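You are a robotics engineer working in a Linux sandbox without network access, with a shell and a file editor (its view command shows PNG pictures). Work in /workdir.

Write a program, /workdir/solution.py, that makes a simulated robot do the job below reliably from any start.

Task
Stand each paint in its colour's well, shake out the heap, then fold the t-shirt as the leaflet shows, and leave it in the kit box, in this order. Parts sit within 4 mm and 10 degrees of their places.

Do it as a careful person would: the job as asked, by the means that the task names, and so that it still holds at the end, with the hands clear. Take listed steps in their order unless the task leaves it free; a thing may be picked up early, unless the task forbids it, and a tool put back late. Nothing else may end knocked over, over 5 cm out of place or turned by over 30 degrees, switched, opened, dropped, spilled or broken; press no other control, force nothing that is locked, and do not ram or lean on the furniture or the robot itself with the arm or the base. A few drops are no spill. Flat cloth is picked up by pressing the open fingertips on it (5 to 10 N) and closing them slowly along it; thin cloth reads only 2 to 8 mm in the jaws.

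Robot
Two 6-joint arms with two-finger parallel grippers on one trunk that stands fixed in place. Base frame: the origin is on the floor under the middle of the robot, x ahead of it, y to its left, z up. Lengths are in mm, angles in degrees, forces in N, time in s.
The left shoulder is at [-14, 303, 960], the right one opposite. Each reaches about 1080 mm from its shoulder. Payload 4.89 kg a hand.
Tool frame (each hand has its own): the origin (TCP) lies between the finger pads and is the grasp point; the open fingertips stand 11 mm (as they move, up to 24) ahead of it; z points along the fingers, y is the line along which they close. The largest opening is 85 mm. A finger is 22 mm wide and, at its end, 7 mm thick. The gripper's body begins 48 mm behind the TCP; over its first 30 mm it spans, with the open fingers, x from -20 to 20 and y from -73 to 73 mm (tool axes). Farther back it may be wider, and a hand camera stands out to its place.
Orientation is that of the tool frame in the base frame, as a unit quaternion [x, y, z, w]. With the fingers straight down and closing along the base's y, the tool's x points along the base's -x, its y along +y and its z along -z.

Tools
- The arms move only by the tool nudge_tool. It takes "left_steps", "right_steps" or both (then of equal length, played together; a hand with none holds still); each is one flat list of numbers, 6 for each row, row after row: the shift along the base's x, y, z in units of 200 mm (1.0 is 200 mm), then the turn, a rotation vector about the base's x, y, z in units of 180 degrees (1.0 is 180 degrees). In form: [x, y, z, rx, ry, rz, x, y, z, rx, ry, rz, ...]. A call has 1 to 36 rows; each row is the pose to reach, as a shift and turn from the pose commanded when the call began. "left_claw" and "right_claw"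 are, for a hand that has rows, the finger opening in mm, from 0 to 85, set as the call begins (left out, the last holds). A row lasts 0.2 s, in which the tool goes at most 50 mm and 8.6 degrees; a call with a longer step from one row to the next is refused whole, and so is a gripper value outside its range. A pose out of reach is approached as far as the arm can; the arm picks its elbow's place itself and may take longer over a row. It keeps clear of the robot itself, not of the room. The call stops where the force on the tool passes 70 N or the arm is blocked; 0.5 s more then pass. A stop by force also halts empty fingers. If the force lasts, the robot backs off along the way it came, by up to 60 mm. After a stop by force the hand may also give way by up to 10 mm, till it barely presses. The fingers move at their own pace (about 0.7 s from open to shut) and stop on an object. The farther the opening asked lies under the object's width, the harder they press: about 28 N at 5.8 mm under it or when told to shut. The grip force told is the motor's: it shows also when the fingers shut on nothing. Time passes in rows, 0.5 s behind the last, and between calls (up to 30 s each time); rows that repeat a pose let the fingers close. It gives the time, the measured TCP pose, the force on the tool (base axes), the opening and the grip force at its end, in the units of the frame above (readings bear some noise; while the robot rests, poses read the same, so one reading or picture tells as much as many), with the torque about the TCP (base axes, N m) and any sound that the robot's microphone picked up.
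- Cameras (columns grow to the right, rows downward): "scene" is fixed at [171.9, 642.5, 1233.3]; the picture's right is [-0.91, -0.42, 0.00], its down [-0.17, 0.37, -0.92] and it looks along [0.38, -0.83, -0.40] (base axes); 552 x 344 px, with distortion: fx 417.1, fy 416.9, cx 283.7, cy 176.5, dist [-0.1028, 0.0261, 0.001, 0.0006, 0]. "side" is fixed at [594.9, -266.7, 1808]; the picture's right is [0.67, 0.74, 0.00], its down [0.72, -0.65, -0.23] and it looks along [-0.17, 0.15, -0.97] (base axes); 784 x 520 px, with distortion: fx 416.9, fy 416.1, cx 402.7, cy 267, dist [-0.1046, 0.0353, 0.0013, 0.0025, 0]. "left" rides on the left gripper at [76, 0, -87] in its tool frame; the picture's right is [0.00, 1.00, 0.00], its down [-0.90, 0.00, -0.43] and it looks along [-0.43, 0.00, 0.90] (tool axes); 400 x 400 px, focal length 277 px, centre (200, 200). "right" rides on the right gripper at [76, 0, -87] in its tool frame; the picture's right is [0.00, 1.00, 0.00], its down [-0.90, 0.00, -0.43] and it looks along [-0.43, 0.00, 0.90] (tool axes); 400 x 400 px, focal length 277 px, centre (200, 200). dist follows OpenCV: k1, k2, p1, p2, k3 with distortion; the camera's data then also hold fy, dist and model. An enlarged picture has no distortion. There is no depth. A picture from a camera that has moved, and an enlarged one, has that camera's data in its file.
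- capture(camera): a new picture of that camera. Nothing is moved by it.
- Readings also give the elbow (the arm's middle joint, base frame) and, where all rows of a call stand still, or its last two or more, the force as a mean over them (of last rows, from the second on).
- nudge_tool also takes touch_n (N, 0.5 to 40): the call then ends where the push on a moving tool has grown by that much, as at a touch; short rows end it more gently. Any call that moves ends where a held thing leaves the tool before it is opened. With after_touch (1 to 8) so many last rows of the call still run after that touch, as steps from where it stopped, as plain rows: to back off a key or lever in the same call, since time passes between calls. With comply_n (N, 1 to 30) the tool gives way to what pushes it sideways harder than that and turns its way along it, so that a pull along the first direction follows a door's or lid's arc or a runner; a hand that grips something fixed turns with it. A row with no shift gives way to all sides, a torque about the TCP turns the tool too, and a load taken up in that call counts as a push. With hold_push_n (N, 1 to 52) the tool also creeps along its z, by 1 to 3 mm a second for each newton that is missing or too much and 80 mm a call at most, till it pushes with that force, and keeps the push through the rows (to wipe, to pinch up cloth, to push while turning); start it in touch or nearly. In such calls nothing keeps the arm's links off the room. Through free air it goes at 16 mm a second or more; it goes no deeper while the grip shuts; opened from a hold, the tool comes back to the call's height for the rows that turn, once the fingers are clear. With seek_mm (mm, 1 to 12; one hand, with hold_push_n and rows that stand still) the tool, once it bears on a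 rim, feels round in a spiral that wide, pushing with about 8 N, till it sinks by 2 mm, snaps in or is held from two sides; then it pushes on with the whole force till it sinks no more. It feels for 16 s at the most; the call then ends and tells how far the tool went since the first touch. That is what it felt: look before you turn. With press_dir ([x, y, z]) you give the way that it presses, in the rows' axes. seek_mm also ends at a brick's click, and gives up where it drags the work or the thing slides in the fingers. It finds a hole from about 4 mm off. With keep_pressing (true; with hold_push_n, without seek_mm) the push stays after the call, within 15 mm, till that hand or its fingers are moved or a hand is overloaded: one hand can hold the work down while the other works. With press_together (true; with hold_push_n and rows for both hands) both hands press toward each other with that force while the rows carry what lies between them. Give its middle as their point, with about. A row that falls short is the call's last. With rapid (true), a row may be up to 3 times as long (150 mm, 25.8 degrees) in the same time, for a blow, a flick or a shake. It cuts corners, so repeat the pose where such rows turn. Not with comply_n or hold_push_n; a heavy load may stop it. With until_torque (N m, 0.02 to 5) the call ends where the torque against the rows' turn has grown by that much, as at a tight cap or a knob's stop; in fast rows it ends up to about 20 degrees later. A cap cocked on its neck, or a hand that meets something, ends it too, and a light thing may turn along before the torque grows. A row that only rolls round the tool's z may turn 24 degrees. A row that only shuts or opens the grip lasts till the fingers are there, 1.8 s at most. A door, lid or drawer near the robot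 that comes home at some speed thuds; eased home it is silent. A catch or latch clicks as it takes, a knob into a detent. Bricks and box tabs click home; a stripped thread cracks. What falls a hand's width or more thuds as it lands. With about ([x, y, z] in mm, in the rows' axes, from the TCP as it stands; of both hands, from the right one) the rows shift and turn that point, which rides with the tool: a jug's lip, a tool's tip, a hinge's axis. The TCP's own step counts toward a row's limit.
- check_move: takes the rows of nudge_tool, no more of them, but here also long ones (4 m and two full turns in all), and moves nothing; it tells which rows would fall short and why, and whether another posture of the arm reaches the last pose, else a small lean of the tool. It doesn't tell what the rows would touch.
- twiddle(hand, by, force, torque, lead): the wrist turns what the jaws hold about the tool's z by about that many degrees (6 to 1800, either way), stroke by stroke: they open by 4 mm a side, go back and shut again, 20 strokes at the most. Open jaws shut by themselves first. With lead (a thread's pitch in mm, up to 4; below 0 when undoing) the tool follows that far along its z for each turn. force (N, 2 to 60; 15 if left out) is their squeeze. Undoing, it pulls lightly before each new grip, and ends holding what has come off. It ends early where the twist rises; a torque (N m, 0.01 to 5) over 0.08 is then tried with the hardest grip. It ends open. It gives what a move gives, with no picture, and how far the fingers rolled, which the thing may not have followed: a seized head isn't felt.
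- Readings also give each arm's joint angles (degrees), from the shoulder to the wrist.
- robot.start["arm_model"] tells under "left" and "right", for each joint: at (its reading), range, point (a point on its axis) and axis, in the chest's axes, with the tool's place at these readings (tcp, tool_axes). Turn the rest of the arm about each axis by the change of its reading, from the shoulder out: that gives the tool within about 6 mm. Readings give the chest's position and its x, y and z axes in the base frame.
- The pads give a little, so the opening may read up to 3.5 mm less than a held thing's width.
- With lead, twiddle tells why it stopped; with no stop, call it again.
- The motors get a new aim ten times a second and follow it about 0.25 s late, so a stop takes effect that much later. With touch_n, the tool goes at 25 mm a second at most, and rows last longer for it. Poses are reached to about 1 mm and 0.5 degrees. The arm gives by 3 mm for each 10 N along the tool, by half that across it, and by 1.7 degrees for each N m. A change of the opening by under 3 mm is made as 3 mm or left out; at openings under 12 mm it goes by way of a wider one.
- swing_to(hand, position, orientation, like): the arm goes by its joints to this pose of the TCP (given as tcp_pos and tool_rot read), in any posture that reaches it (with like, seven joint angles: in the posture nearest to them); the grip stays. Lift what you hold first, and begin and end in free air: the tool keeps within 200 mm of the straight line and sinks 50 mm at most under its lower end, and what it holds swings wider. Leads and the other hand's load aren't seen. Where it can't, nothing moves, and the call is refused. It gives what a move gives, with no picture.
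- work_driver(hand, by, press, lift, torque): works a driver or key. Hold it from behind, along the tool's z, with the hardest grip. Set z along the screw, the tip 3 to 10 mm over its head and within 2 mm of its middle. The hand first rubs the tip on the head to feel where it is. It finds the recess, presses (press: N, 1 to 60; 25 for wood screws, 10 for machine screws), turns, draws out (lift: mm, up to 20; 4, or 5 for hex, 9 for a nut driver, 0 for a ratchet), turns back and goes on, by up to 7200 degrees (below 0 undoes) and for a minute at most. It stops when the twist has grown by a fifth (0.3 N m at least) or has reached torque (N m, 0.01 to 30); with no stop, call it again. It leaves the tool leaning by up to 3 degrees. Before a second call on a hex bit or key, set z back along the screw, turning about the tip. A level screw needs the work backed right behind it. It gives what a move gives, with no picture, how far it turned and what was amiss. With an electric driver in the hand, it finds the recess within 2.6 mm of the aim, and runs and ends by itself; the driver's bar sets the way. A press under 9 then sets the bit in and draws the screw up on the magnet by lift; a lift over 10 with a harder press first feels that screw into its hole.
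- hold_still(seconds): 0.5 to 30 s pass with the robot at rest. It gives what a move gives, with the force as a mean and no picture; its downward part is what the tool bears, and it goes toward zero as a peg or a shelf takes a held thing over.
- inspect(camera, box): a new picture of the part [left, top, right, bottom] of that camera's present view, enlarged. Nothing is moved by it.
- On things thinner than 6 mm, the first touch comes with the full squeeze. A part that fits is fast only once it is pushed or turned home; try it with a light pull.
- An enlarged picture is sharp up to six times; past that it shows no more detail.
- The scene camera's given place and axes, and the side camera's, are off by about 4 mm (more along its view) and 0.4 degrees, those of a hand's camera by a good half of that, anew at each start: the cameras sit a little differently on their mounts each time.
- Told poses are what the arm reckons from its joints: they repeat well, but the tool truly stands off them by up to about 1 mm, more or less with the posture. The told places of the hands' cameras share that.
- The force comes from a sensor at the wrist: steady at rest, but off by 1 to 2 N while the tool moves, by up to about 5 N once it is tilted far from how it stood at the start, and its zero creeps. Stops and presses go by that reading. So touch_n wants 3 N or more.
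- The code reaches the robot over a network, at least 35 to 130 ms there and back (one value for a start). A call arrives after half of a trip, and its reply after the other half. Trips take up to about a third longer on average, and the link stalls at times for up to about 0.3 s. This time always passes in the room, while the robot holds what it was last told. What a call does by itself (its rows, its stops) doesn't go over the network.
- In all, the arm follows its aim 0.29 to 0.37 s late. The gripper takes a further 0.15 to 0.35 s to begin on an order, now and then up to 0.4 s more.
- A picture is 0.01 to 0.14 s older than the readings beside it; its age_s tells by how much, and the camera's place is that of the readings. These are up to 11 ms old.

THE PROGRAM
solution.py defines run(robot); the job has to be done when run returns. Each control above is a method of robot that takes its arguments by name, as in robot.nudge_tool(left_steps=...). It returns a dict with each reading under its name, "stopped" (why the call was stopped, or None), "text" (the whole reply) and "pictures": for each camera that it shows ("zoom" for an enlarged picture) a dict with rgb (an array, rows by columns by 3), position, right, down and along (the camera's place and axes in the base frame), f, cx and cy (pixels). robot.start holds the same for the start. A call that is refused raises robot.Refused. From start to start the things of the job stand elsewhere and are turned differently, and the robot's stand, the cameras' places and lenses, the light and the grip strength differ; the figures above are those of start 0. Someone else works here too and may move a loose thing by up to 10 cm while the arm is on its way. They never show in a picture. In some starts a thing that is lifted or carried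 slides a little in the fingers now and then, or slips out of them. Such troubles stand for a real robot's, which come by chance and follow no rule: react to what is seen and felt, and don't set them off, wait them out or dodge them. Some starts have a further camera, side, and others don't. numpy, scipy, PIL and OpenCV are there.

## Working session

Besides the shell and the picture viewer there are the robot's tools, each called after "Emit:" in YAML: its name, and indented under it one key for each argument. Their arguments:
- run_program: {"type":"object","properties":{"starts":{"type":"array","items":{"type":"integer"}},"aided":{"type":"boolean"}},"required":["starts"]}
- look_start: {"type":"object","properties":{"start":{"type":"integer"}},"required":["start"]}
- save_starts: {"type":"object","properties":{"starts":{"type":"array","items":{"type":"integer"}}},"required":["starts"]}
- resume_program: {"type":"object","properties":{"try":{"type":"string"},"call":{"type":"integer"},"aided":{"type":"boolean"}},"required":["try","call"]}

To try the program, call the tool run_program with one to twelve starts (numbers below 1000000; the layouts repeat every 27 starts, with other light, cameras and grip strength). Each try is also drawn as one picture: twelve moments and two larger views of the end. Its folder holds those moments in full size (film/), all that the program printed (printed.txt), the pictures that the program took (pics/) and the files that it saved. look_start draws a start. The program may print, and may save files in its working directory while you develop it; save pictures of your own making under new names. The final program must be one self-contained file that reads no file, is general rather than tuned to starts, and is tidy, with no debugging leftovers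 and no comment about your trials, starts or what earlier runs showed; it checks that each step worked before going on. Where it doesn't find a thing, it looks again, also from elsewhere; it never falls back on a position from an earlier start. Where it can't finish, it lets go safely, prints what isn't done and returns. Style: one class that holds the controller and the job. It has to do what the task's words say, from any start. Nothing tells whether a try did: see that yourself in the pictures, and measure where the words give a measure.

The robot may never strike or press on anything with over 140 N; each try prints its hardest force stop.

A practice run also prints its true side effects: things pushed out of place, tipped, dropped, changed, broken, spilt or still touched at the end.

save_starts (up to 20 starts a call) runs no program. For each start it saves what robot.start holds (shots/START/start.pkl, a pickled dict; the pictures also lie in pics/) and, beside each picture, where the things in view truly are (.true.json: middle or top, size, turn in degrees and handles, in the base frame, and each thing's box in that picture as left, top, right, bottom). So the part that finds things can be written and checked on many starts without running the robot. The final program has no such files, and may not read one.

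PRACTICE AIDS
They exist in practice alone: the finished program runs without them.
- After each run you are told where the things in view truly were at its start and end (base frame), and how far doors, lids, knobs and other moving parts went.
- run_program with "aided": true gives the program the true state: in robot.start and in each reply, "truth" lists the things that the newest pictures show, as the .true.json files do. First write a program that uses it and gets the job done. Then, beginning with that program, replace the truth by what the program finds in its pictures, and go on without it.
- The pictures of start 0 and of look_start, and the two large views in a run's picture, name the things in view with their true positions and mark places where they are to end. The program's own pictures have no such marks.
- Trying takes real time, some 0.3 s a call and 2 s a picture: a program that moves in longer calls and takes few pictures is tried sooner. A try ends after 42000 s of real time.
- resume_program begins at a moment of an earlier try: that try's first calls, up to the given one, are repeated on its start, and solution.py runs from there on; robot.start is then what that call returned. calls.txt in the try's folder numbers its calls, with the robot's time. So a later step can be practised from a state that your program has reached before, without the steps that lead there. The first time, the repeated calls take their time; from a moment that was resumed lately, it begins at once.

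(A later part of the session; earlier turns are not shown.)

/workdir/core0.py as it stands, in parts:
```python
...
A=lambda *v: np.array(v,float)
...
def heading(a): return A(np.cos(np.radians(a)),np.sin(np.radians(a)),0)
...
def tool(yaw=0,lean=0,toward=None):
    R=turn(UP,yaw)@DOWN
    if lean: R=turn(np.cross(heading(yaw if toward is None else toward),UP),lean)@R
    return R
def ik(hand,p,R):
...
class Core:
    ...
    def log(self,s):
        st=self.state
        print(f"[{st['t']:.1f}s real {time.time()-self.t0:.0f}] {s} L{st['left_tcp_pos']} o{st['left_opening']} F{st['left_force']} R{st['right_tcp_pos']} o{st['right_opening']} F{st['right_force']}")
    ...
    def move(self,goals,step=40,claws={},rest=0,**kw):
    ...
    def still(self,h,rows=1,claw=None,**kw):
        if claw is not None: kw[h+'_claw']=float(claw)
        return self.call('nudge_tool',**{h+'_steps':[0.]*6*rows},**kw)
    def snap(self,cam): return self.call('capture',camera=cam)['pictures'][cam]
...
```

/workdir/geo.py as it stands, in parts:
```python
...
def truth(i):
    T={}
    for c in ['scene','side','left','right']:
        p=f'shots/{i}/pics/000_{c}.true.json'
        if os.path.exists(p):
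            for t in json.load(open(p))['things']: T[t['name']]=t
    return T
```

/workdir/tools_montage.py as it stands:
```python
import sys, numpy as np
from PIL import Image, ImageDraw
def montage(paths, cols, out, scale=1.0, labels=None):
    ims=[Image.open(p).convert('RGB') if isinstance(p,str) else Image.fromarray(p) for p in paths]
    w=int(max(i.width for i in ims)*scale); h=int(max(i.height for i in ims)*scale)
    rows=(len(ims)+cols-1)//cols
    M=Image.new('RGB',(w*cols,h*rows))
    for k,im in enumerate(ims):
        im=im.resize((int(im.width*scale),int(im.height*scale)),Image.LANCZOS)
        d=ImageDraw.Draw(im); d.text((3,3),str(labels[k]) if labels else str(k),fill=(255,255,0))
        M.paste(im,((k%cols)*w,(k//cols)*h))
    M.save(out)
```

Emit:
run_program:
  starts: [1]
  aided: true

```text
start 1: the program ran to its end; ended at 32 s after 19 calls; force stops 0; side effects: stamped tee is still touched; picture: runs/004_start1/film.png
truly, at the start (base frame, mm): kit box middle [463.0, 46.0, 757.0], turned 165.0 degrees; red fabric paint middle [402.0, 75.0, 766.0], turned 165.0 degrees; orange fabric paint middle [549.0, 110.0, 766.0], turned 165.0 degrees; green fabric paint middle [466.0, 56.0, 766.0], turned 165.0 degrees; blue fabric paint middle [420.0, 149.0, 766.0], turned 165.0 degrees; purple fabric paint middle [526.0, 35.0, 766.0], turned 165.0 degrees; black fabric paint middle [485.0, 133.0, 766.0], turned 165.0 degrees; kit box inside top [470.0, 70.0, 745.0], turned 165.0 degrees; yellow t-shirt middle [858.0, -222.0, 772.0], its own corners (two of the hem, then the upper outer ends) [[781.0, -201.0, 741.0], [853.0, -217.0, 741.0], [873.0, -331.0, 741.0], [830.0, -132.0, 741.0]], the middle of its top edge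 [930.0, -270.0, 745.0], 21% lying open; stamping kit leaflet middle [816.0, 207.0, 873.0], turned -80.0 degrees
truly, at the end (base frame, mm): kit box middle [463.0, 46.0, 757.0], turned 165.0 degrees; red fabric paint middle [402.0, 75.0, 766.0], turned 165.0 degrees; orange fabric paint middle [549.0, 110.0, 766.0], turned 165.0 degrees; green fabric paint middle [466.0, 56.0, 766.0], turned 165.0 degrees; blue fabric paint middle [420.0, 149.0, 766.0], turned 165.0 degrees; purple fabric paint middle [526.0, 35.0, 766.0], turned 165.0 degrees; black fabric paint middle [485.0, 133.0, 766.0], turned 165.0 degrees; kit box inside top [470.0, 70.0, 745.0], turned 165.0 degrees; yellow t-shirt middle [470.0, 173.0, 1161.0], its own corners (two of the hem, then the upper outer ends) [[460.0, 150.0, 953.0], [514.0, 175.0, 1107.0], [482.0, 146.0, 1380.0], [522.0, 207.0, 957.0]], the middle of its top edge [432.0, 135.0, 1167.0], 9% lying open
-0.1, -0.2, 960.1]
chest axes: [[1.0, 0.0, 0.0001], [0.0, 1.0, 0.0], [-0.0001, 0.0, 1.0]]
stopped in row 10 (right hand): the force on the tool changed by as much as was asked; the commanded pose now lies on the row's line, as far along as the tool got
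[14.0s real 289] pinch L[449.8, 600.2, 1100.2] o85.1 F[-0.3, -0.3, 0.0] R[870.6, -310.3, 768.1] o4.5 F[-0.5, 1.5, 7.2]
t: 14.0
left_tcp_pos: [449.8, 600.2, 1100.2]
left_tool_rot: [0.0, 1.0, 0.0, -0.001]
left_force: [-0.3, -0.3, 0.0]
left_mean force: [-0.29, -0.2, -0.26]
left_wrist_torque: [0.04, -0.05, 0.0]
left_opening: 85.1
left_grip_force: 0.1
left_joint angles: [-42.9, -11.1, 0.0, 106.2, 95.0, 90.1, -43.0]
left_elbow: [5.0, 359.0, 1377.2]
right_tcp_pos: [870.6, -310.3, 768.1]
right_tool_rot: [0.003, 1.0, 0.002, -0.001]
right_force: [-0.5, 1.5, 7.2]
right_mean force: [-0.49, 1.35, 7.11]
right_wrist_torque: [0.08, -0.04, -0.01]
right_opening: 4.5
right_grip_force: 7.0
right_joint angles: [-1.8, 57.5, 0.0, 59.5, 116.9, 89.8, -1.4]
right_elbow: [418.1, -424.1, 1187.9]
right joints allow a turn about the tool's z of: [170.0, -170.0]
chest position: [-0.2, -0.1, 960.1]
chest axes: [[1.0, 0.0, 0.0002], [0.0, 1.0, -0.0001], [-0.0002, 0.0001, 1.0]]
[15.9s real 336] lift L[450.3, 599.9, 1100.3] o85.1 F[-0.6, -0.3, -0.5] R[809.5, -312.6, 996.8] o4.0 F[0.0, 0.4, -0.3]
    shirt [[781.0, -202.0, 741.0], [856.0, -261.0, 742.0], [819.0, -335.0, 969.0], [832.0, -132.0, 741.0]] [867.0, -317.0, 760.0] 0.2 996.0
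[21.0s real 440] lift L[450.2, 600.1, 1100.2] o85.1 F[0.0, -0.1, 0.0] R[449.8, 150.6, 1401.0] o3.5 F[1.7, -0.2, -1.3]
    shirt [[439.0, 188.0, 955.0], [499.0, 197.0, 1106.0], [482.0, 147.0, 1380.0], [502.0, 240.0, 960.0]] [422.0, 143.0, 1168.0] 0.1 1409.0
[24.6s real 524] look L[449.3, 650.0, 1099.9] o85.1 F[1.7, 1.9, 2.3] R[450.1, 150.2, 1400.7] o3.5 F[1.2, -0.6, -1.5]
    shirt [[459.0, 152.0, 955.0], [513.0, 177.0, 1106.0], [482.0, 146.0, 1380.0], [524.0, 207.0, 958.0]] [430.0, 134.0, 1167.0] 0.09 1408.0
[28.0s real 596] shaken L[449.2, 649.9, 1099.9] o85.1 F[1.6, 2.1, 2.0] R[450.2, 149.9, 1400.8] o3.5 F[1.2, -1.0, -1.6]
    shirt [[457.0, 148.0, 953.0], [512.0, 174.0, 1106.0], [482.0, 145.0, 1380.0], [520.0, 205.0, 957.0]] [429.0, 136.0, 1167.0] 0.09 1408.0
[31.6s real 664] rest L[449.2, 650.1, 1099.8] o85.1 F[1.4, 2.0, 1.9] R[450.1, 150.1, 1400.8] o3.5 F[0.9, -0.8, -1.9]
    shirt [[460.0, 150.0, 953.0], [514.0, 175.0, 1107.0], [482.0, 146.0, 1380.0], [522.0, 207.0, 957.0]] [432.0, 135.0, 1167.0] 0.09 1408.0
```

```bash
cd /workdir; d=$(ls -d runs/* | tail -1); cat $d/printed.txt | grep -v -e elbow -e chest -e joint; ls $d/pics | grep png
```

```text
    shirt [[781.0, -201.0, 741.0], [853.0, -217.0, 741.0], [873.0, -331.0, 741.0], [830.0, -132.0, 741.0]] [930.0, -270.0, 745.0] 0.21 851.0
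[2.5s real 6] above L[449.4, 600.5, 1100.4] o85.1 F[-0.4, 0.1, 0.5] R[840.9, -311.1, 1000.4] o85.1 F[0.1, -0.3, 0.3]
[4.4s real 19] near L[449.9, 600.2, 1100.2] o85.1 F[-0.4, -0.4, 0.1] R[869.7, -310.9, 800.0] o40.0 F[0.3, -0.1, 0.5]
  stopped: stopped in row 10 (right hand): the force on the tool changed by as much as was asked; the commanded pose now lies on the row's line, as far along as the tool got
[6.9s real 77] touch L[449.9, 600.2, 1100.2] o85.1 F[-0.3, -0.7, -0.3] R[871.0, -311.3, 767.4] o40.0 F[-0.3, 0.1, 3.0]
t: 6.9
left_tcp_pos: [449.9, 600.2, 1100.2]
left_tool_rot: [0.0, 1.0, 0.0, -0.001]
left_force: [-0.3, -0.7, -0.3]
left_wrist_torque: [0.09, -0.05, 0.0]
left_opening: 85.1
left_grip_force: 0.0
right_tcp_pos: [871.0, -311.3, 767.4]
right_tool_rot: [0.003, 1.0, 0.002, -0.001]
right_force: [-0.3, 0.1, 3.0]
right_wrist_torque: [0.0, -0.01, 0.0]
right_opening: 40.0
right_grip_force: 0.7
stopped in row 10 (right hand): the force on the tool changed by as much as was asked; the commanded pose now lies on the row's line, as far along as the tool got
[14.0s real 289] pinch L[449.8, 600.2, 1100.2] o85.1 F[-0.3, -0.3, 0.0] R[870.6, -310.3, 768.1] o4.5 F[-0.5, 1.5, 7.2]
t: 14.0
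left_tcp_pos: [449.8, 600.2, 1100.2]
left_tool_rot: [0.0, 1.0, 0.0, -0.001]
left_force: [-0.3, -0.3, 0.0]
left_mean force: [-0.29, -0.2, -0.26]
left_wrist_torque: [0.04, -0.05, 0.0]
left_opening: 85.1
left_grip_force: 0.1
right_tcp_pos: [870.6, -310.3, 768.1]
right_tool_rot: [0.003, 1.0, 0.002, -0.001]
right_force: [-0.5, 1.5, 7.2]
right_mean force: [-0.49, 1.35, 7.11]
right_wrist_torque: [0.08, -0.04, -0.01]
right_opening: 4.5
right_grip_force: 7.0
[15.9s real 336] lift L[450.3, 599.9, 1100.3] o85.1 F[-0.6, -0.3, -0.5] R[809.5, -312.6, 996.8] o4.0 F[0.0, 0.4, -0.3]
    shirt [[781.0, -202.0, 741.0], [856.0, -261.0, 742.0], [819.0, -335.0, 969.0], [832.0, -132.0, 741.0]] [867.0, -317.0, 760.0] 0.2 996.0
[21.0s real 440] lift L[450.2, 600.1, 1100.2] o85.1 F[0.0, -0.1, 0.0] R[449.8, 150.6, 1401.0] o3.5 F[1.7, -0.2, -1.3]
    shirt [[439.0, 188.0, 955.0], [499.0, 197.0, 1106.0], [482.0, 147.0, 1380.0], [502.0, 240.0, 960.0]] [422.0, 143.0, 1168.0] 0.1 1409.0
[24.6s real 524] look L[449.3, 650.0, 1099.9] o85.1 F[1.7, 1.9, 2.3] R[450.1, 150.2, 1400.7] o3.5 F[1.2, -0.6, -1.5]
    shirt [[459.0, 152.0, 955.0], [513.0, 177.0, 1106.0], [482.0, 146.0, 1380.0], [524.0, 207.0, 958.0]] [430.0, 134.0, 1167.0] 0.09 1408.0
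[28.0s real 596] shaken L[449.2, 649.9, 1099.9] o85.1 F[1.6, 2.1, 2.0] R[450.2, 149.9, 1400.8] o3.5 F[1.2, -1.0, -1.6]
    shirt [[457.0, 148.0, 953.0], [512.0, 174.0, 1106.0], [482.0, 145.0, 1380.0], [520.0, 205.0, 957.0]] [429.0, 136.0, 1167.0] 0.09 1408.0
[31.6s real 664] rest L[449.2, 650.1, 1099.8] o85.1 F[1.4, 2.0, 1.9] R[450.1, 150.1, 1400.8] o3.5 F[0.9, -0.8, -1.9]
    shirt [[460.0, 150.0, 953.0], [514.0, 175.0, 1107.0], [482.0, 146.0, 1380.0], [522.0, 207.0, 957.0]] [432.0, 135.0, 1167.0] 0.09 1408.0
000_left.png
000_right.png
000_scene.png
000_side.png
002_right.png
004_right.png
009_right.png
010_scene.png
012_scene.png
015_side.png
017_left.png
018_scene.png
020_left.png
023_left.png
```

```bash
cd /workdir; d=runs/004_start1; python3 -c "
from tools_montage import montage
import glob
p=['$d/pics/'+n+'.png' for n in '002_right 004_right 009_right 017_left 020_left 023_left 010_scene 012_scene 018_scene'.split()]
montage(p,3,'view/a.png',1.0,[x[-13:] for x in p])"; cat $d/calls.txt; ps aux | head -20
```

```text
1 2.5 s nudge_tool
2 2.5 s capture
3 4.4 s nudge_tool
4 4.4 s capture
5 6.9 s nudge_tool
6 14.0 s nudge_tool
7 14.0 s capture
8 14.1 s capture
9 15.9 s nudge_tool
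10 16.0 s capture
11 21.0 s nudge_tool
12 21.1 s capture
13 24.6 s nudge_tool
14 24.6 s capture
15 24.6 s capture
16 28.0 s nudge_tool
17 28.1 s capture
18 31.6 s hold_still
19 31.6 s capture
USER       PID %CPU %MEM    VSZ   RSS TTY      STAT START   TIME COMMAND
root         1  0.1  0.3  64732 12624 ?        S<Ll 00:11   0:10 /process_api --firecracker-init --addr 0.0.0.0:2024 --max-ws-buffer-size 32768 --block-local-connections --log-vsock-port 5002 --control-vsock-port 5001 --listen-vsock-port 2024 --tcp-readiness-only --auth-required
root         2  0.0  0.0      0     0 ?        S    00:11   0:00 [kthreadd]
root         3  0.0  0.0      0     0 ?        S    00:11   0:00 [pool_workqueue_release]
root         4  0.0  0.0      0     0 ?        I<   00:11   0:00 [kworker/R-rcu_gp]
root         5  0.0  0.0      0     0 ?        I<   00:11   0:00 [kworker/R-sync_wq]
root         6  0.0  0.0      0     0 ?        I<   00:11   0:00 [kworker/R-kvfree_rcu_reclaim]
root         7  0.0  0.0      0     0 ?        I<   00:11   0:00 [kworker/R-slub_flushwq]
root         8  0.0  0.0      0     0 ?        I<   00:11   0:00 [kworker/R-netns]
root        10  0.0  0.0      0     0 ?        I<   00:11   0:00 [kworker/0:0H-kblockd]
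root        11  0.0  0.0      0     0 ?        I    00:11   0:00 [kworker/0:1-virtio_vsock]
root        12  0.0  0.0      0     0 ?        I    00:11   0:00 [kworker/u8:0-ext4-rsv-conversion]
root        13  0.0  0.0      0     0 ?        I<   00:11   0:00 [kworker/R-mm_percpu_wq]
root        14  0.0  0.0      0     0 ?        S    00:11   0:00 [ksoftirqd/0]
root        15  0.0  0.0      0     0 ?        I    00:11   0:00 [rcu_preempt]
root        16  0.0  0.0      0     0 ?        S    00:11   0:00 [rcu_exp_par_gp_kthread_worker/0]
root        17  0.0  0.0      0     0 ?        S    00:11   0:00 [rcu_exp_gp_kthread_worker]
root        18  0.0  0.0      0     0 ?        S    00:11   0:00 [migration/0]
root        19  0.0  0.0      0     0 ?        I<   00:11   0:00 [kworker/R-vmap_drain]
root        20  0.0  0.0      0     0 ?        I<   00:11   0:00 [kworker/R-vmap_drain_helpers]
```

View /workdir/view/a.png

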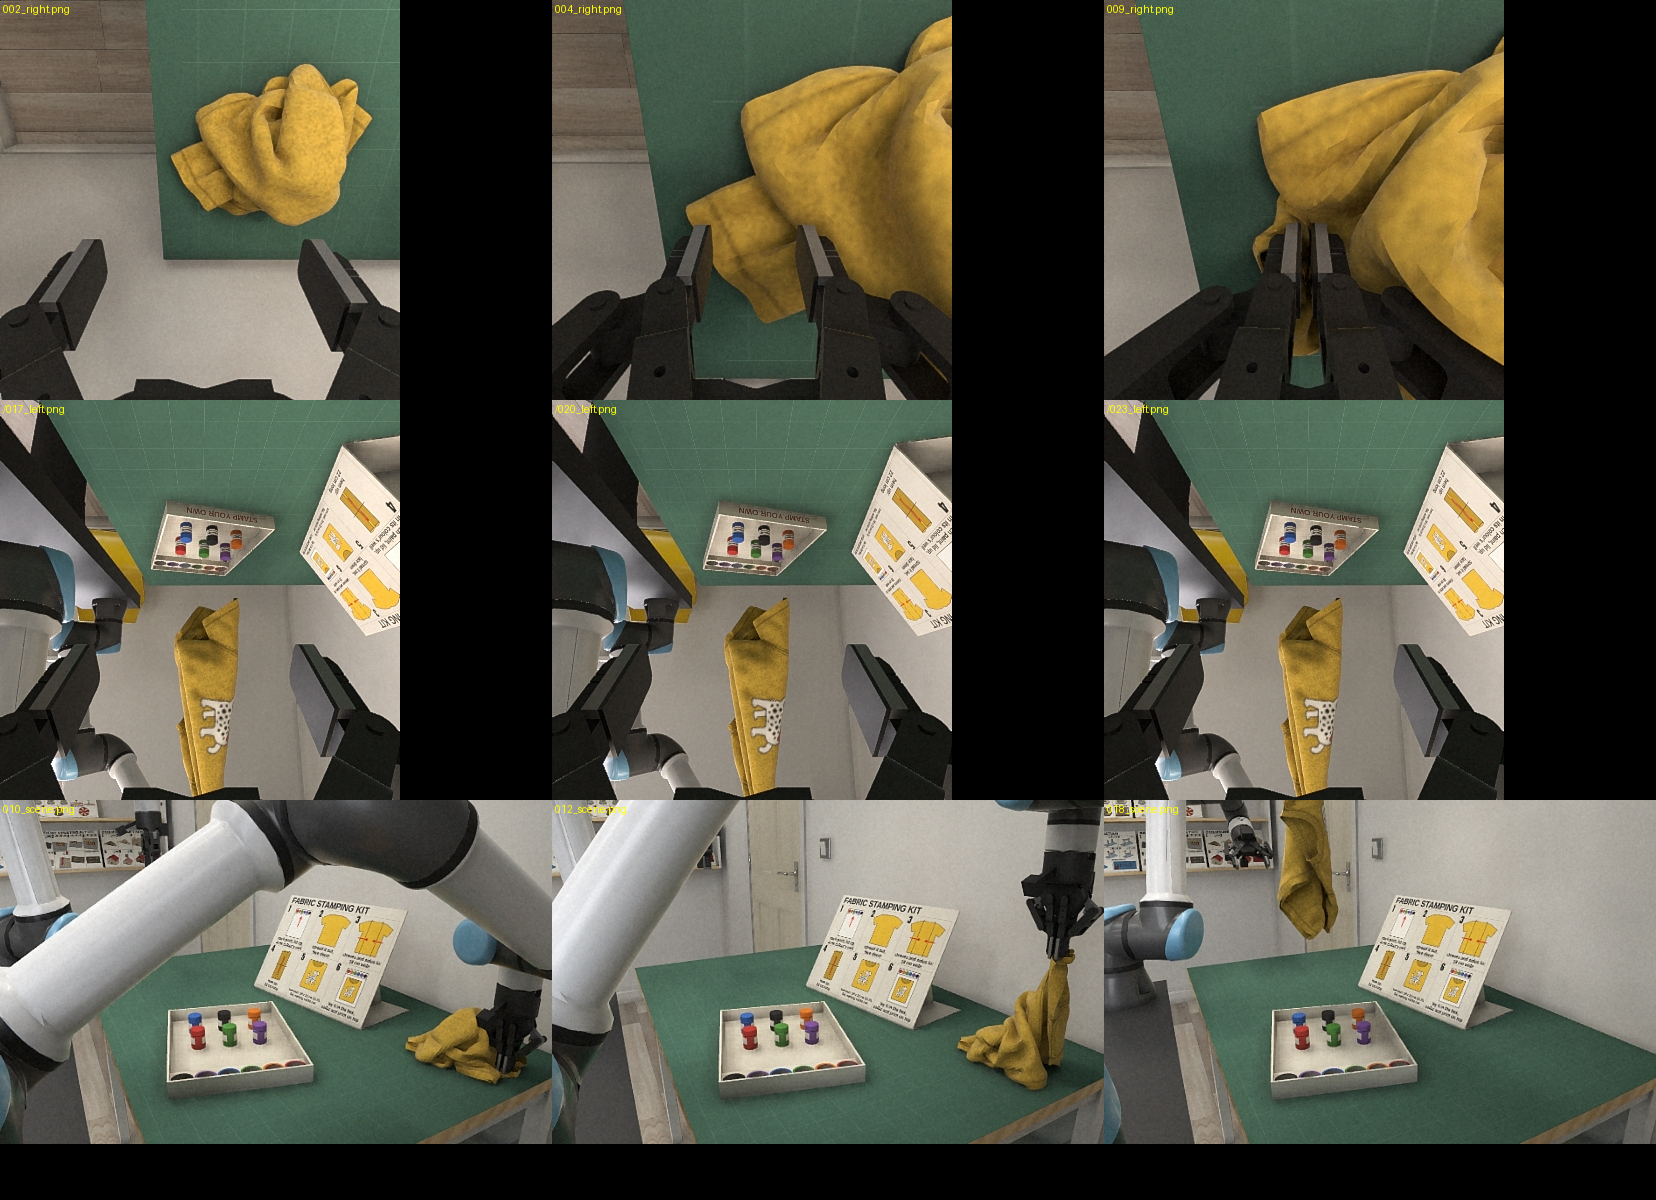

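```bash
cd /workdir; cat > exp.py <<'EOF'
CAM=A(76,0,-87)
def run(robot):
    print('wall',time.time())
    c=Core(robot); c.truth=T={t['name']:t for t in robot.start['truth']}
    def over(x,y,h,yaw,lean=-12):
        R=tool(yaw,lean); return (A(x,y,740+h)-R@CAM,R)
    c.move({'right':over(520,-100,720,0),'left':over(480,580,720,0)},step=50); c.log('survey')
    c.snap('right'); c.snap('left')
    b=T['kit box']; bc=np.array(b['centre']); h='left' if bc[1]>0 else 'right'; o='right' if h=='left' else 'left'
    hp=T['yellow t-shirt']['centre']
    c.move({'right':over(hp[0]-170,hp[1]-30,480,0,5),'left':over(600,650,720,0)},step=50); c.snap('right'); c.snap('left')
    c.move({o:(A(450,-520 if o=='right' else 620,1200),tool(0))},step=50)
    base=-35 if h=='left' else 35
    yaw=(b['yaw']+90-base+90)%180-90+base
    for dy in (-90,90,0):
        c.move({h:over(bc[0],bc[1],420,yaw+dy)},step=50); c.snap(h); c.log('look')
    p=np.array(T['green fabric paint']['centre']); R=tool(yaw+90 if abs(yaw+90-base)<abs(yaw-90-base) else yaw-90)
    R=tool((b['yaw']-base+90)%180-90+base)
    c.move({h:(A(p[0],p[1],860),R)},claws={h:50}); c.snap(h)
    c.move({h:(A(p[0],p[1],799),R)},step=20); c.snap(h)
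    c.still(h,3,claw=24); c.log('grip'); c.snap(h)
    c.move({h:(A(p[0],p[1],860),R)},step=20); c.snap(h)
    w=bc+heading(b['yaw'])*(-20.5)+heading(b['yaw']+90)*143
    c.move({h:(A(w[0],w[1],860),R)}); c.snap(h)
    c.move({h:(A(w[0],w[1],835),R)}); c.snap(h)
    c.move({h:(A(w[0],w[1],790),R)},step=5,touch_n=4); c.log('down'); c.snap(h)
    c.still(h,2,claw=42); c.move({h:(A(w[0],w[1],860),R)}); c.snap(h); c.log('done')
    print(w,c.truth.get('green fabric paint'))
    print('wall',time.time())
EOF
cat core0.py exp.py > solution.py
```

```text
(no output)
```

Emit:
run_program:
  starts: [0,2,7,14,23,20]
  aided: true

```text
start 0: the program ran to its end; ended at 37 s after 30 calls; force stops 0; side effects: none; picture: runs/005_start0/film.png
truly, at the start (base frame, mm): kit box middle [421.0, -195.0, 757.0], turned 64.0 degrees; red fabric paint middle [460.0, -141.0, 766.0], turned 64.0 degrees; orange fabric paint middle [468.0, -291.0, 766.0], turned 64.0 degrees; green fabric paint middle [430.0, -199.0, 766.0], turned 64.0 degrees; blue fabric paint middle [530.0, -172.0, 766.0], turned 64.0 degrees; purple fabric paint middle [399.0, -255.0, 766.0], turned 64.0 degrees; black fabric paint middle [503.0, -232.0, 766.0], turned 64.0 degrees; kit box inside top [443.0, -206.0, 745.0], turned 64.0 degrees; yellow t-shirt middle [874.0, -281.0, 772.0], its own corners (two of the hem, then the upper outer ends) [[794.0, -280.0, 741.0], [867.0, -277.0, 741.0], [917.0, -382.0, 741.0], [823.0, -200.0, 741.0]], the middle of its top edge [956.0, -308.0, 745.0], 20% lying open; stamping kit leaflet middle [788.0, 123.0, 873.0], turned -87.0 degrees
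truly, at the end (base frame, mm): kit box middle [420.0, -194.0, 757.0], turned 64.0 degrees; red fabric paint middle [460.0, -140.0, 766.0], turned 64.0 degrees; orange fabric paint middle [467.0, -290.0, 766.0], turned 64.0 degrees; green fabric paint middle [285.0, -152.0, 766.0], turned 65.0 degrees; blue fabric paint middle [529.0, -171.0, 766.0], turned 64.0 degrees; purple fabric paint middle [398.0, -255.0, 766.0], turned 64.0 degrees; black fabric paint middle [502.0, -232.0, 766.0], turned 64.0 degrees; kit box inside top [443.0, -205.0, 745.0], turned 64.0 degrees; yellow t-shirt middle [874.0, -281.0, 772.0], its own corners (two of the hem, then the upper outer ends) [[794.0, -280.0, 741.0], [867.0, -277.0, 741.0], [917.0, -382.0, 741.0], [823.0, -200.0, 741.0]], the middle of its top edge [956.0, -308.0, 745.0], 20% lying open
wall 1798595585.9054499
[4.4s real 10] survey L[535.8, 579.1, 1359.7] o85.1 F[0.4, 0.8, 0.3] R[574.9, -132.3, 1335.4] o85.1 F[0.9, 0.4, -0.7]
[14.3s real 34] look L[449.7, 621.1, 1199.4] o85.1 F[-0.3, -0.1, -0.4] R[396.2, -245.6, 1059.5] o85.1 F[0.9, 0.5, 0.2]
[16.5s real 40] look L[449.7, 621.1, 1199.4] o85.1 F[-0.4, 0.6, 0.4] R[409.8, -218.0, 1059.1] o85.1 F[0.1, -0.4, 0.2]
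[21.1s real 50] look L[449.8, 621.1, 1199.4] o85.1 F[-0.7, 0.3, -0.1] R[471.6, -219.1, 1058.6] o85.1 F[0.1, 0.6, -0.2]
[28.0s real 68] grip L[449.8, 621.1, 1199.4] o85.1 F[-0.5, 0.5, -0.2] R[429.9, -198.8, 799.3] o30.0 F[-0.3, 0.5, 0.3]
  stopped: stopped in row 6 (right hand): the force on the tool changed by as much as was asked; the commanded pose now lies on the row's line, as far along as the tool got
[34.1s real 91] down L[449.9, 620.9, 1199.5] o85.1 F[-0.3, 0.3, -0.5] R[283.9, -150.1, 814.9] o30.0 F[0.1, -0.3, 0.0]
[36.8s real 101] done L[449.8, 620.9, 1199.5] o85.1 F[-0.4, 0.4, -0.4] R[282.8, -150.7, 859.9] o42.2 F[0.3, 0.6, -0.1]
[ 283.48584287 -150.73820396  757.        ] {'name': 'green fabric paint', 'centre': [285.0, -152.0, 766.0], 'size': [30.0, 30.0, 43.0], 'yaw': 65.0, 'tilt': 0, 'foot_top_z': [745.0, 788.0]}
wall 1798595687.3295643

start 2: the program ran to its end; ended at 40 s after 30 calls; force stops 0; side effects: none; picture: runs/005_start2/film.png
truly, at the start (base frame, mm): kit box middle [521.0, 36.0, 757.0], turned 68.0 degrees; red fabric paint middle [556.0, 93.0, 766.0], turned 68.0 degrees; orange fabric paint middle [575.0, -56.0, 766.0], turned 68.0 degrees; green fabric paint middle [530.0, 32.0, 766.0], turned 68.0 degrees; blue fabric paint middle [628.0, 67.0, 766.0], turned 68.0 degrees; purple fabric paint middle [503.0, -26.0, 766.0], turned 68.0 degrees; black fabric paint middle [605.0, 5.0, 766.0], turned 68.0 degrees; kit box inside top [544.0, 27.0, 745.0], turned 68.0 degrees; yellow t-shirt middle [873.0, 46.0, 772.0], its own corners (two of the hem, then the upper outer ends) [[799.0, 18.0, 741.0], [866.0, 47.0, 741.0], [949.0, -34.0, 741.0], [798.0, 103.0, 741.0]], the middle of its top edge [960.0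, 49.0, 745.0], 20% lying open; stamping kit leaflet middle [855.0, 342.0, 873.0], turned -91.0 degrees
truly, at the end (base frame, mm): kit box middle [521.0, 36.0, 757.0], turned 68.0 degrees; red fabric paint middle [556.0, 93.0, 766.0], turned 68.0 degrees; orange fabric paint middle [574.0, -56.0, 766.0], turned 68.0 degrees; green fabric paint middle [381.0, 70.0, 766.0], turned 68.0 degrees; blue fabric paint middle [628.0, 67.0, 766.0], turned 68.0 degrees; purple fabric paint middle [503.0, -25.0, 766.0], turned 68.0 degrees; black fabric paint middle [605.0, 5.0, 766.0], turned 68.0 degrees; kit box inside top [544.0, 27.0, 745.0], turned 68.0 degrees; yellow t-shirt middle [873.0, 46.0, 772.0], its own corners (two of the hem, then the upper outer ends) [[799.0, 18.0, 741.0], [866.0, 47.0, 741.0], [949.0, -34.0, 741.0], [798.0, 103.0, 741.0]], the middle of its top edge [960.0, 49.0, 745.0], 20% lying open
wall 1798595587.9799235
[2.6s real 6] survey L[536.5, 579.5, 1359.3] o85.3 F[0.0, 0.0, -0.8] R[573.1, -114.2, 1330.9] o85.3 F[-0.1, 0.2, 1.1]
[12.0s real 31] look L[499.2, -16.9, 1059.5] o85.3 F[0.1, 0.4, -1.0] R[450.2, -519.4, 1200.2] o85.3 F[0.3, 0.4, 0.2]
[17.7s real 44] look L[542.7, 88.9, 1058.5] o85.3 F[-0.9, -0.4, 0.0] R[450.5, -519.3, 1200.1] o85.3 F[0.4, 0.4, 0.3]
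[21.0s real 52] look L[573.4, 14.8, 1059.9] o85.3 F[-0.2, 0.3, -1.0] R[450.3, -519.3, 1200.2] o85.3 F[0.2, 0.1, 0.0]
[29.1s real 75] grip L[530.1, 32.0, 799.0] o30.0 F[-0.2, 0.4, -0.3] R[450.3, -519.3, 1200.2] o85.3 F[0.0, 0.1, 0.2]
  stopped: stopped in row 10 (left hand): the force on the tool changed by as much as was asked; the commanded pose now lies on the row's line, as far along as the tool got
[36.4s real 108] down L[381.5, 69.6, 799.2] o30.0 F[1.2, -0.3, -0.9] R[450.4, -519.4, 1200.1] o85.3 F[0.3, 0.2, -0.1]
[39.3s real 120] done L[381.3, 70.6, 860.5] o41.6 F[-0.4, 0.3, -0.5] R[450.4, -519.3, 1200.2] o85.3 F[0.4, 0.6, -0.7]
[380.73327363  70.56147384 757.        ] {'name': 'green fabric paint', 'centre': [381.0, 70.0, 766.0], 'size': [30.0, 30.0, 43.0], 'yaw': 68.0, 'tilt': 0, 'foot_top_z': [745.0, 788.0]}
wall 1798595707.9783316

start 7: the program ran to its end; ended at 38 s after 30 calls; force stops 0; side effects: none; picture: runs/005_start7/film.png
truly, at the start (base frame, mm): kit box middle [353.0, 42.0, 757.0], turned -13.0 degrees; red fabric paint middle [415.0, 15.0, 766.0], turned -13.0 degrees; orange fabric paint middle [270.0, -24.0, 766.0], turned -13.0 degrees; green fabric paint middle [351.0, 32.0, 766.0], turned -13.0 degrees; blue fabric paint middle [399.0, -59.0, 766.0], turned -13.0 degrees; purple fabric paint middle [290.0, 51.0, 766.0], turned -13.0 degrees; black fabric paint middle [334.0, -46.0, 766.0], turned -13.0 degrees; kit box inside top [347.0, 18.0, 745.0], turned -13.0 degrees; yellow t-shirt middle [855.0, -136.0, 772.0], its own corners (two of the hem, then the upper outer ends) [[777.0, -147.0, 741.0], [848.0, -133.0, 741.0], [912.0, -231.0, 741.0], [795.0, -64.0, 741.0]], the middle of its top edge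 [941.0, -153.0, 745.0], 21% lying open; stamping kit leaflet middle [754.0, 343.0, 873.0], turned -105.0 degrees
truly, at the end (base frame, mm): kit box middle [353.0, 42.0, 757.0], turned -13.0 degrees; red fabric paint middle [415.0, 15.0, 766.0], turned -13.0 degrees; orange fabric paint middle [270.0, -24.0, 766.0], turned -13.0 degrees; green fabric paint middle [365.0, 185.0, 766.0], turned -18.0 degrees; blue fabric paint middle [399.0, -59.0, 766.0], turned -13.0 degrees; purple fabric paint middle [290.0, 51.0, 766.0], turned -13.0 degrees; black fabric paint middle [334.0, -46.0, 766.0], turned -13.0 degrees; kit box inside top [347.0, 18.0, 745.0], turned -13.0 degrees; yellow t-shirt middle [855.0, -136.0, 772.0], its own corners (two of the hem, then the upper outer ends) [[777.0, -147.0, 741.0], [848.0, -133.0, 741.0], [912.0, -231.0, 741.0], [795.0, -64.0, 741.0]], the middle of its top edge [941.0, -153.0, 745.0], 21% lying open; stamping kit leaflet middle [754.0, 343.0, 873.0], turned -105.0 degrees
wall 1798595586.6463153
[3.0s real 8] survey L[535.8, 580.0, 1358.7] o85.3 F[0.9, -0.9, 0.6] R[577.6, -118.4, 1329.6] o85.3 F[-0.8, -0.3, 0.5]
[12.8s real 33] look L[332.5, 119.8, 1093.6] o85.3 F[-0.7, 0.2, -0.3] R[449.6, -520.7, 1199.5] o85.3 F[-1.2, 0.5, -0.5]
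[18.1s real 47] look L[407.5, 29.0, 1059.2] o85.3 F[1.4, -0.4, 0.5] R[449.6, -520.7, 1199.5] o85.3 F[-0.5, 0.2, 0.1]
[21.4s real 55] look L[339.9, -12.0, 1059.5] o85.3 F[0.4, 0.3, 0.9] R[449.6, -520.7, 1199.6] o85.3 F[-0.4, 0.3, 0.1]
[28.5s real 73] grip L[351.0, 32.2, 799.3] o30.0 F[0.2, -0.1, 0.2] R[449.6, -520.7, 1199.5] o85.3 F[-0.6, 0.8, -0.4]
  stopped: stopped in row 7 (left hand): the force on the tool changed by as much as was asked; the commanded pose now lies on the row's line, as far along as the tool got
[35.1s real 100] down L[365.6, 185.4, 813.8] o30.0 F[0.4, -0.3, -0.1] R[449.7, -520.7, 1199.5] o85.3 F[-1.1, 0.6, 0.0]
[37.9s real 111] done L[364.7, 186.0, 860.3] o41.6 F[0.4, -0.1, -0.4] R[449.6, -520.6, 1199.5] o85.3 F[-0.6, 0.6, 0.1]
[365.19341444 185.94641588 757.        ] {'name': 'green fabric paint', 'centre': [365.0, 185.0, 766.0], 'size': [30.0, 30.0, 43.0], 'yaw': -18.0, 'tilt': 0, 'foot_top_z': [745.0, 788.0]}
wall 1798595697.5172167

start 14: the program crashed; ended at 23 s after 27 calls; force stops 0; side effects: none; picture: runs/005_start14/film.png
truly, at the start (base frame, mm): kit box middle [543.0, 123.0, 757.0], turned 156.0 degrees; red fabric paint middle [488.0, 161.0, 766.0], turned 156.0 degrees; orange fabric paint middle [638.0, 172.0, 766.0], turned 156.0 degrees; green fabric paint middle [547.0, 132.0, 766.0], turned 156.0 degrees; blue fabric paint middle [517.0, 231.0, 766.0], turned 156.0 degrees; purple fabric paint middle [604.0, 102.0, 766.0], turned 156.0 degrees; black fabric paint middle [578.0, 206.0, 766.0], turned 156.0 degrees; kit box inside top [553.0, 146.0, 745.0], turned 156.0 degrees; yellow t-shirt middle [891.0, -125.0, 772.0], its own corners (two of the hem, then the upper outer ends) [[813.0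, -137.0, 741.0], [884.0, -122.0, 741.0], [949.0, -219.0, 741.0], [829.0, -54.0, 741.0]], the middle of its top edge [977.0, -140.0, 745.0], 20% lying open; stamping kit leaflet middle [858.0, 215.0, 873.0], turned -86.0 degrees
truly, at the end (base frame, mm): kit box middle [543.0, 123.0, 757.0], turned 156.0 degrees; red fabric paint middle [488.0, 161.0, 766.0], turned 156.0 degrees; orange fabric paint middle [638.0, 172.0, 766.0], turned 156.0 degrees; green fabric paint middle [547.0, 132.0, 766.0], turned 156.0 degrees; blue fabric paint middle [517.0, 231.0, 766.0], turned 156.0 degrees; purple fabric paint middle [604.0, 102.0, 766.0], turned 156.0 degrees; black fabric paint middle [578.0, 206.0, 766.0], turned 156.0 degrees; kit box inside top [553.0, 146.0, 745.0], turned 156.0 degrees; yellow t-shirt middle [891.0, -125.0, 772.0], its own corners (two of the hem, then the upper outer ends) [[813.0, -137.0, 741.0], [884.0, -122.0, 741.0], [949.0, -219.0, 741.0], [829.0, -54.0, 741.0]], the middle of its top edge [977.0, -140.0, 745.0], 20% lying open; stamping kit leaflet middle [858.0, 215.0, 873.0], turned -86.0 degrees
wall 1798595587.8691664
[2.9s real 6] survey L[536.1, 580.3, 1359.3] o85.1 F[-1.0, 0.0, -0.2] R[586.4, -109.4, 1320.0] o85.1 F[-0.2, 0.5, 0.0]
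[12.3s real 31] look L[491.7, 146.1, 1059.4] o85.1 F[0.6, 0.4, 0.0] R[450.3, -520.3, 1200.4] o85.1 F[-0.2, -0.6, -0.2]
[13.3s real 33] look L[493.4, 146.5, 1059.2] o85.1 F[0.4, 0.0, 0.5] R[450.4, -520.1, 1200.5] o85.1 F[0.1, -0.6, -0.2]
[14.2s real 36] look L[494.2, 147.2, 1059.4] o85.1 F[0.4, 0.1, 0.4] R[450.3, -520.1, 1200.5] o85.1 F[0.0, -0.7, -0.2]
[18.6s real 48] grip L[494.6, 149.6, 1058.5] o24.3 F[0.4, -0.1, -0.4] R[450.3, -520.1, 1200.5] o85.1 F[-0.2, -0.6, 0.1]
Traceback (most recent call last):
  File "solution.py", line 104, in run
    c.move({h:(A(w[0],w[1],790),R)},step=5,touch_n=4); c.log('down'); c.snap(h)
    ~~~~~~^^^^^^^^^^^^^^^^^^^^^^^^^^^^^^^^^^^^^^^^^^^
  File "solution.py", line 73, in move
    return self.play(paths,claws,**kw)
           ~~~~~~~~~^^^^^^^^^^^^^^^^^^
  File "solution.py", line 56, in play
    r=self.call('nudge_tool',**args)
  File "solution.py", line 34, in call
    r=getattr(self.robot,name)(**kw)
Refused: row 1 steps farther than a row can; nothing moved

start 23: the program ran to its end; ended at 36 s after 30 calls; force stops 0; side effects: none; picture: runs/005_start23/film.png
truly, at the start (base frame, mm): kit box middle [550.0, 143.0, 757.0], turned -132.0 degrees; red fabric paint middle [497.0, 102.0, 766.0], turned -132.0 degrees; orange fabric paint middle [531.0, 248.0, 766.0], turned -132.0 degrees; green fabric paint middle [542.0, 150.0, 766.0], turned -132.0 degrees; blue fabric paint middle [439.0, 151.0, 766.0], turned -132.0 degrees; purple fabric paint middle [588.0, 195.0, 766.0], turned -132.0 degrees; black fabric paint middle [481.0, 202.0, 766.0], turned -132.0 degrees; kit box inside top [531.0, 160.0, 745.0], turned -132.0 degrees; yellow t-shirt middle [948.0, 6.0, 772.0], its own corners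 (two of the hem, then the upper outer ends) [[869.0, 10.0, 741.0], [942.0, 11.0, 741.0], [987.0, -97.0, 741.0], [901.0, 88.0, 745.0]], the middle of its top edge [1029.0, -25.0, 745.0], 21% lying open; stamping kit leaflet middle [903.0, 293.0, 873.0], turned -87.0 degrees
truly, at the end (base frame, mm): kit box middle [550.0, 143.0, 757.0], turned -132.0 degrees; red fabric paint middle [497.0, 102.0, 766.0], turned -132.0 degrees; orange fabric paint middle [531.0, 248.0, 766.0], turned -132.0 degrees; green fabric paint middle [668.0, 66.0, 766.0], turned -131.0 degrees; blue fabric paint middle [439.0, 151.0, 766.0], turned -132.0 degrees; purple fabric paint middle [588.0, 195.0, 766.0], turned -132.0 degrees; black fabric paint middle [482.0, 202.0, 766.0], turned -132.0 degrees; kit box inside top [531.0, 160.0, 745.0], turned -132.0 degrees; yellow t-shirt middle [948.0, 6.0, 772.0], its own corners (two of the hem, then the upper outer ends) [[869.0, 10.0, 741.0], [942.0, 11.0, 741.0], [987.0, -97.0, 741.0], [901.0, 88.0, 745.0]], the middle of its top edge [1029.0, -25.0, 745.0], 21% lying open; stamping kit leaflet middle [903.0, 293.0, 873.0], turned -87.0 degrees
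wall 1798595587.6764147
[2.7s real 6] survey L[536.3, 579.4, 1359.3] o85.1 F[-0.5, 0.1, 0.0] R[579.8, -103.3, 1322.6] o85.1 F[0.0, 0.7, -0.2]
[11.3s real 29] look L[511.8, 101.8, 1058.7] o85.1 F[-0.6, 1.2, 0.0] R[449.4, -520.2, 1201.1] o85.1 F[-0.2, 0.3, -0.2]
[16.9s real 42] look L[588.3, 184.8, 1059.3] o85.1 F[-0.8, -0.6, 0.6] R[449.5, -520.0, 1201.1] o85.1 F[-0.4, 0.0, -0.5]
[20.2s real 50] look L[591.5, 105.2, 1059.3] o85.1 F[-0.4, -0.2, 0.1] R[449.4, -520.1, 1201.1] o85.1 F[-0.3, 0.2, -0.1]
[27.6s real 71] grip L[541.7, 150.1, 798.9] o30.1 F[-0.6, 0.4, -0.3] R[449.4, -520.0, 1201.1] o85.1 F[-0.5, 0.2, 0.0]
  stopped: stopped in row 7 (left hand): the force on the tool changed by as much as was asked; the commanded pose now lies on the row's line, as far along as the tool got
[33.5s real 97] down L[670.0, 62.4, 814.6] o30.1 F[0.1, 0.0, -0.1] R[449.4, -520.0, 1201.1] o85.1 F[-0.1, 0.6, -0.1]
[36.1s real 111] done L[669.3, 62.5, 859.7] o41.6 F[-0.2, 0.9, -0.2] R[449.5, -520.0, 1201.1] o85.1 F[-0.2, 0.5, -0.1]
[669.98688747  62.54879221 757.        ] {'name': 'green fabric paint', 'centre': [668.0, 66.0, 766.0], 'size': [30.0, 30.0, 43.0], 'yaw': -131.0, 'tilt': 0, 'foot_top_z': [745.0, 788.0]}
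wall 1798595698.303894

start 20: the program ran to its end; ended at 36 s after 30 calls; force stops 0; side effects: none; picture: runs/005_start20/film.png
truly, at the start (base frame, mm): kit box middle [499.0, -127.0, 757.0], turned -78.0 degrees; red fabric paint middle [502.0, -194.0, 766.0], turned -78.0 degrees; orange fabric paint middle [403.0, -80.0, 766.0], turned -78.0 degrees; green fabric paint middle [489.0, -129.0, 766.0], turned -78.0 degrees; blue fabric paint middle [428.0, -212.0, 766.0], turned -78.0 degrees; purple fabric paint middle [479.0, -66.0, 766.0], turned -78.0 degrees; black fabric paint middle [412.0, -148.0, 766.0], turned -78.0 degrees; kit box inside top [475.0, -132.0, 745.0], turned -78.0 degrees; yellow t-shirt middle [901.0, -181.0, 772.0], its own corners (two of the hem, then the upper outer ends) [[823.0, -195.0, 741.0], [894.0, -178.0, 741.0], [962.0, -273.0, 741.0], [837.0, -112.0, 741.0]], the middle of its top edge [987.0, -193.0, 745.0], 21% lying open; stamping kit leaflet middle [838.0, 217.0, 873.0], turned -97.0 degrees
truly, at the end (base frame, mm): kit box middle [499.0, -127.0, 757.0], turned -78.0 degrees; red fabric paint middle [502.0, -194.0, 766.0], turned -78.0 degrees; orange fabric paint middle [403.0, -80.0, 766.0], turned -78.0 degrees; green fabric paint middle [631.0, -73.0, 773.0], turned -68.0 degrees; blue fabric paint middle [428.0, -212.0, 766.0], turned -78.0 degrees; purple fabric paint middle [479.0, -66.0, 766.0], turned -78.0 degrees; black fabric paint middle [412.0, -148.0, 766.0], turned -78.0 degrees; kit box inside top [475.0, -132.0, 745.0], turned -78.0 degrees; yellow t-shirt middle [901.0, -181.0, 772.0], its own corners (two of the hem, then the upper outer ends) [[823.0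, -195.0, 741.0], [894.0, -178.0, 741.0], [962.0, -273.0, 741.0], [837.0, -112.0, 741.0]], the middle of its top edge [987.0, -193.0, 745.0], 21% lying open; stamping kit leaflet middle [838.0, 217.0, 873.0], turned -97.0 degrees
wall 1798595585.9097316
[3.6s real 9] survey L[535.3, 579.5, 1358.9] o85.1 F[-0.2, -0.8, 0.3] R[571.9, -124.4, 1334.8] o85.1 F[0.1, -1.3, -0.3]
[10.6s real 29] look L[449.6, 619.7, 1200.3] o85.1 F[0.2, -0.3, 0.3] R[510.4, -182.4, 1059.5] o85.1 F[0.4, 0.4, 0.3]
[16.3s real 41] look L[449.7, 619.7, 1200.2] o85.1 F[0.1, 0.0, 0.1] R[487.4, -71.7, 1058.6] o85.1 F[0.6, -0.5, -0.3]
[19.6s real 49] look L[449.7, 619.6, 1200.3] o85.1 F[0.2, -0.5, -0.1] R[554.4, -115.0, 1059.3] o85.1 F[0.2, -0.9, -0.5]
[26.8s real 67] grip L[449.7, 619.7, 1200.3] o85.1 F[0.1, -0.2, -0.2] R[488.6, -129.2, 799.2] o30.1 F[0.5, -0.3, 0.3]
  stopped: stopped in row 7 (right hand): the force on the tool changed by as much as was asked; the commanded pose now lies on the row's line, as far along as the tool got
[33.2s real 97] down L[449.7, 619.7, 1200.3] o85.1 F[0.1, -0.7, 0.1] R[633.4, -76.9, 813.6] o30.1 F[-1.0, -0.1, 0.5]
[36.1s real 109] done L[449.7, 619.7, 1200.3] o85.1 F[-0.1, -0.3, 0.1] R[635.2, -76.6, 860.2] o42.2 F[0.2, -0.2, 0.0]
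[634.61291724 -77.2166024  757.        ] {'name': 'green fabric paint', 'centre': [631.0, -73.0, 773.0], 'size': [30.0, 30.0, 43.0], 'yaw': -68.0, 'tilt': 17, 'foot_top_z': [747.0, 798.0]}
wall 1798595695.135632
```

```bash
cd /workdir; for d in $(ls -d runs/* | tail -6); do echo $d; grep -e wall -e down -e grip -e green $d/printed.txt; done
```

```text
runs/005_start0
wall 1798595585.9054499
[28.0s real 68] grip L[449.8, 621.1, 1199.4] o85.1 F[-0.5, 0.5, -0.2] R[429.9, -198.8, 799.3] o30.0 F[-0.3, 0.5, 0.3]
[34.1s real 91] down L[449.9, 620.9, 1199.5] o85.1 F[-0.3, 0.3, -0.5] R[283.9, -150.1, 814.9] o30.0 F[0.1, -0.3, 0.0]
[ 283.48584287 -150.73820396  757.        ] {'name': 'green fabric paint', 'centre': [285.0, -152.0, 766.0], 'size': [30.0, 30.0, 43.0], 'yaw': 65.0, 'tilt': 0, 'foot_top_z': [745.0, 788.0]}
wall 1798595687.3295643
runs/005_start14
wall 1798595587.8691664
[18.6s real 48] grip L[494.6, 149.6, 1058.5] o24.3 F[0.4, -0.1, -0.4] R[450.3, -520.1, 1200.5] o85.1 F[-0.2, -0.6, 0.1]
    c.move({h:(A(w[0],w[1],790),R)},step=5,touch_n=4); c.log('down'); c.snap(h)
runs/005_start2
wall 1798595587.9799235
[29.1s real 75] grip L[530.1, 32.0, 799.0] o30.0 F[-0.2, 0.4, -0.3] R[450.3, -519.3, 1200.2] o85.3 F[0.0, 0.1, 0.2]
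[36.4s real 108] down L[381.5, 69.6, 799.2] o30.0 F[1.2, -0.3, -0.9] R[450.4, -519.4, 1200.1] o85.3 F[0.3, 0.2, -0.1]
[380.73327363  70.56147384 757.        ] {'name': 'green fabric paint', 'centre': [381.0, 70.0, 766.0], 'size': [30.0, 30.0, 43.0], 'yaw': 68.0, 'tilt': 0, 'foot_top_z': [745.0, 788.0]}
wall 1798595707.9783316
runs/005_start20
wall 1798595585.9097316
[26.8s real 67] grip L[449.7, 619.7, 1200.3] o85.1 F[0.1, -0.2, -0.2] R[488.6, -129.2, 799.2] o30.1 F[0.5, -0.3, 0.3]
[33.2s real 97] down L[449.7, 619.7, 1200.3] o85.1 F[0.1, -0.7, 0.1] R[633.4, -76.9, 813.6] o30.1 F[-1.0, -0.1, 0.5]
[634.61291724 -77.2166024  757.        ] {'name': 'green fabric paint', 'centre': [631.0, -73.0, 773.0], 'size': [30.0, 30.0, 43.0], 'yaw': -68.0, 'tilt': 17, 'foot_top_z': [747.0, 798.0]}
wall 1798595695.135632
runs/005_start23
wall 1798595587.6764147
[27.6s real 71] grip L[541.7, 150.1, 798.9] o30.1 F[-0.6, 0.4, -0.3] R[449.4, -520.0, 1201.1] o85.1 F[-0.5, 0.2, 0.0]
[33.5s real 97] down L[670.0, 62.4, 814.6] o30.1 F[0.1, 0.0, -0.1] R[449.4, -520.0, 1201.1] o85.1 F[-0.1, 0.6, -0.1]
[669.98688747  62.54879221 757.        ] {'name': 'green fabric paint', 'centre': [668.0, 66.0, 766.0], 'size': [30.0, 30.0, 43.0], 'yaw': -131.0, 'tilt': 0, 'foot_top_z': [745.0, 788.0]}
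wall 1798595698.303894
runs/005_start7
wall 1798595586.6463153
[28.5s real 73] grip L[351.0, 32.2, 799.3] o30.0 F[0.2, -0.1, 0.2] R[449.6, -520.7, 1199.5] o85.3 F[-0.6, 0.8, -0.4]
[35.1s real 100] down L[365.6, 185.4, 813.8] o30.0 F[0.4, -0.3, -0.1] R[449.7, -520.7, 1199.5] o85.3 F[-1.1, 0.6, 0.0]
[365.19341444 185.94641588 757.        ] {'name': 'green fabric paint', 'centre': [365.0, 185.0, 766.0], 'size': [30.0, 30.0, 43.0], 'yaw': -18.0, 'tilt': 0, 'foot_top_z': [745.0, 788.0]}
wall 1798595697.5172167
```

```bash
cd /workdir; d=runs/005_start2; python3 -c "
from tools_montage import montage
import glob
p=sorted(x for x in glob.glob('$d/pics/*.png') if '000_' not in x)
montage(p,4,'view/a.png',1.0,[x[-13:] for x in p])"; cat runs/005_start14/calls.txt | tr '\n' ';'; python3 -c "
from core0 import *
CAM=A(76,0,-87)
def over(x,y,h,yaw,lean=-12):
    R=tool(yaw,lean); return (A(x,y,740+h)-R@CAM,R)
print(over(520,-100,720,0)[0], ik('right',*over(520,-100,720,0)))
print(ik('left',*over(543,123,420,-114-90)), ik('left',*over(543,123,420,-114)))
"
```

```text
1 2.9 s nudge_tool;2 3.0 s capture;3 3.1 s capture;4 4.4 s nudge_tool;5 4.5 s capture;6 4.5 s capture;7 7.2 s nudge_tool;8 12.3 s nudge_tool;9 12.4 s capture;10 13.3 s nudge_tool;11 13.3 s capture;12 14.2 s nudge_tool;13 14.3 s capture;14 15.8 s nudge_tool;15 15.9 s capture;16 16.8 s nudge_tool;17 16.9 s capture;18 18.6 s nudge_tool;19 18.6 s capture;20 19.6 s nudge_tool;21 19.6 s capture;22 20.5 s nudge_tool;23 20.6 s capture;24 21.5 s nudge_tool;25 21.6 s capture;26 22.5 s nudge_tool;[ 576.25090055 -100.         1359.09987023] None
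(array([ 16.45855565,  -4.42809967, 110.50246012, 117.97353396,
        91.56362508, 172.6215184 ]), np.float64(350.5383187923481)) (array([ 28.77687647,  12.35922896,  89.05381584, 100.39897014,
        78.04229843, -85.11691569]), np.float64(234.0838616747111))
```

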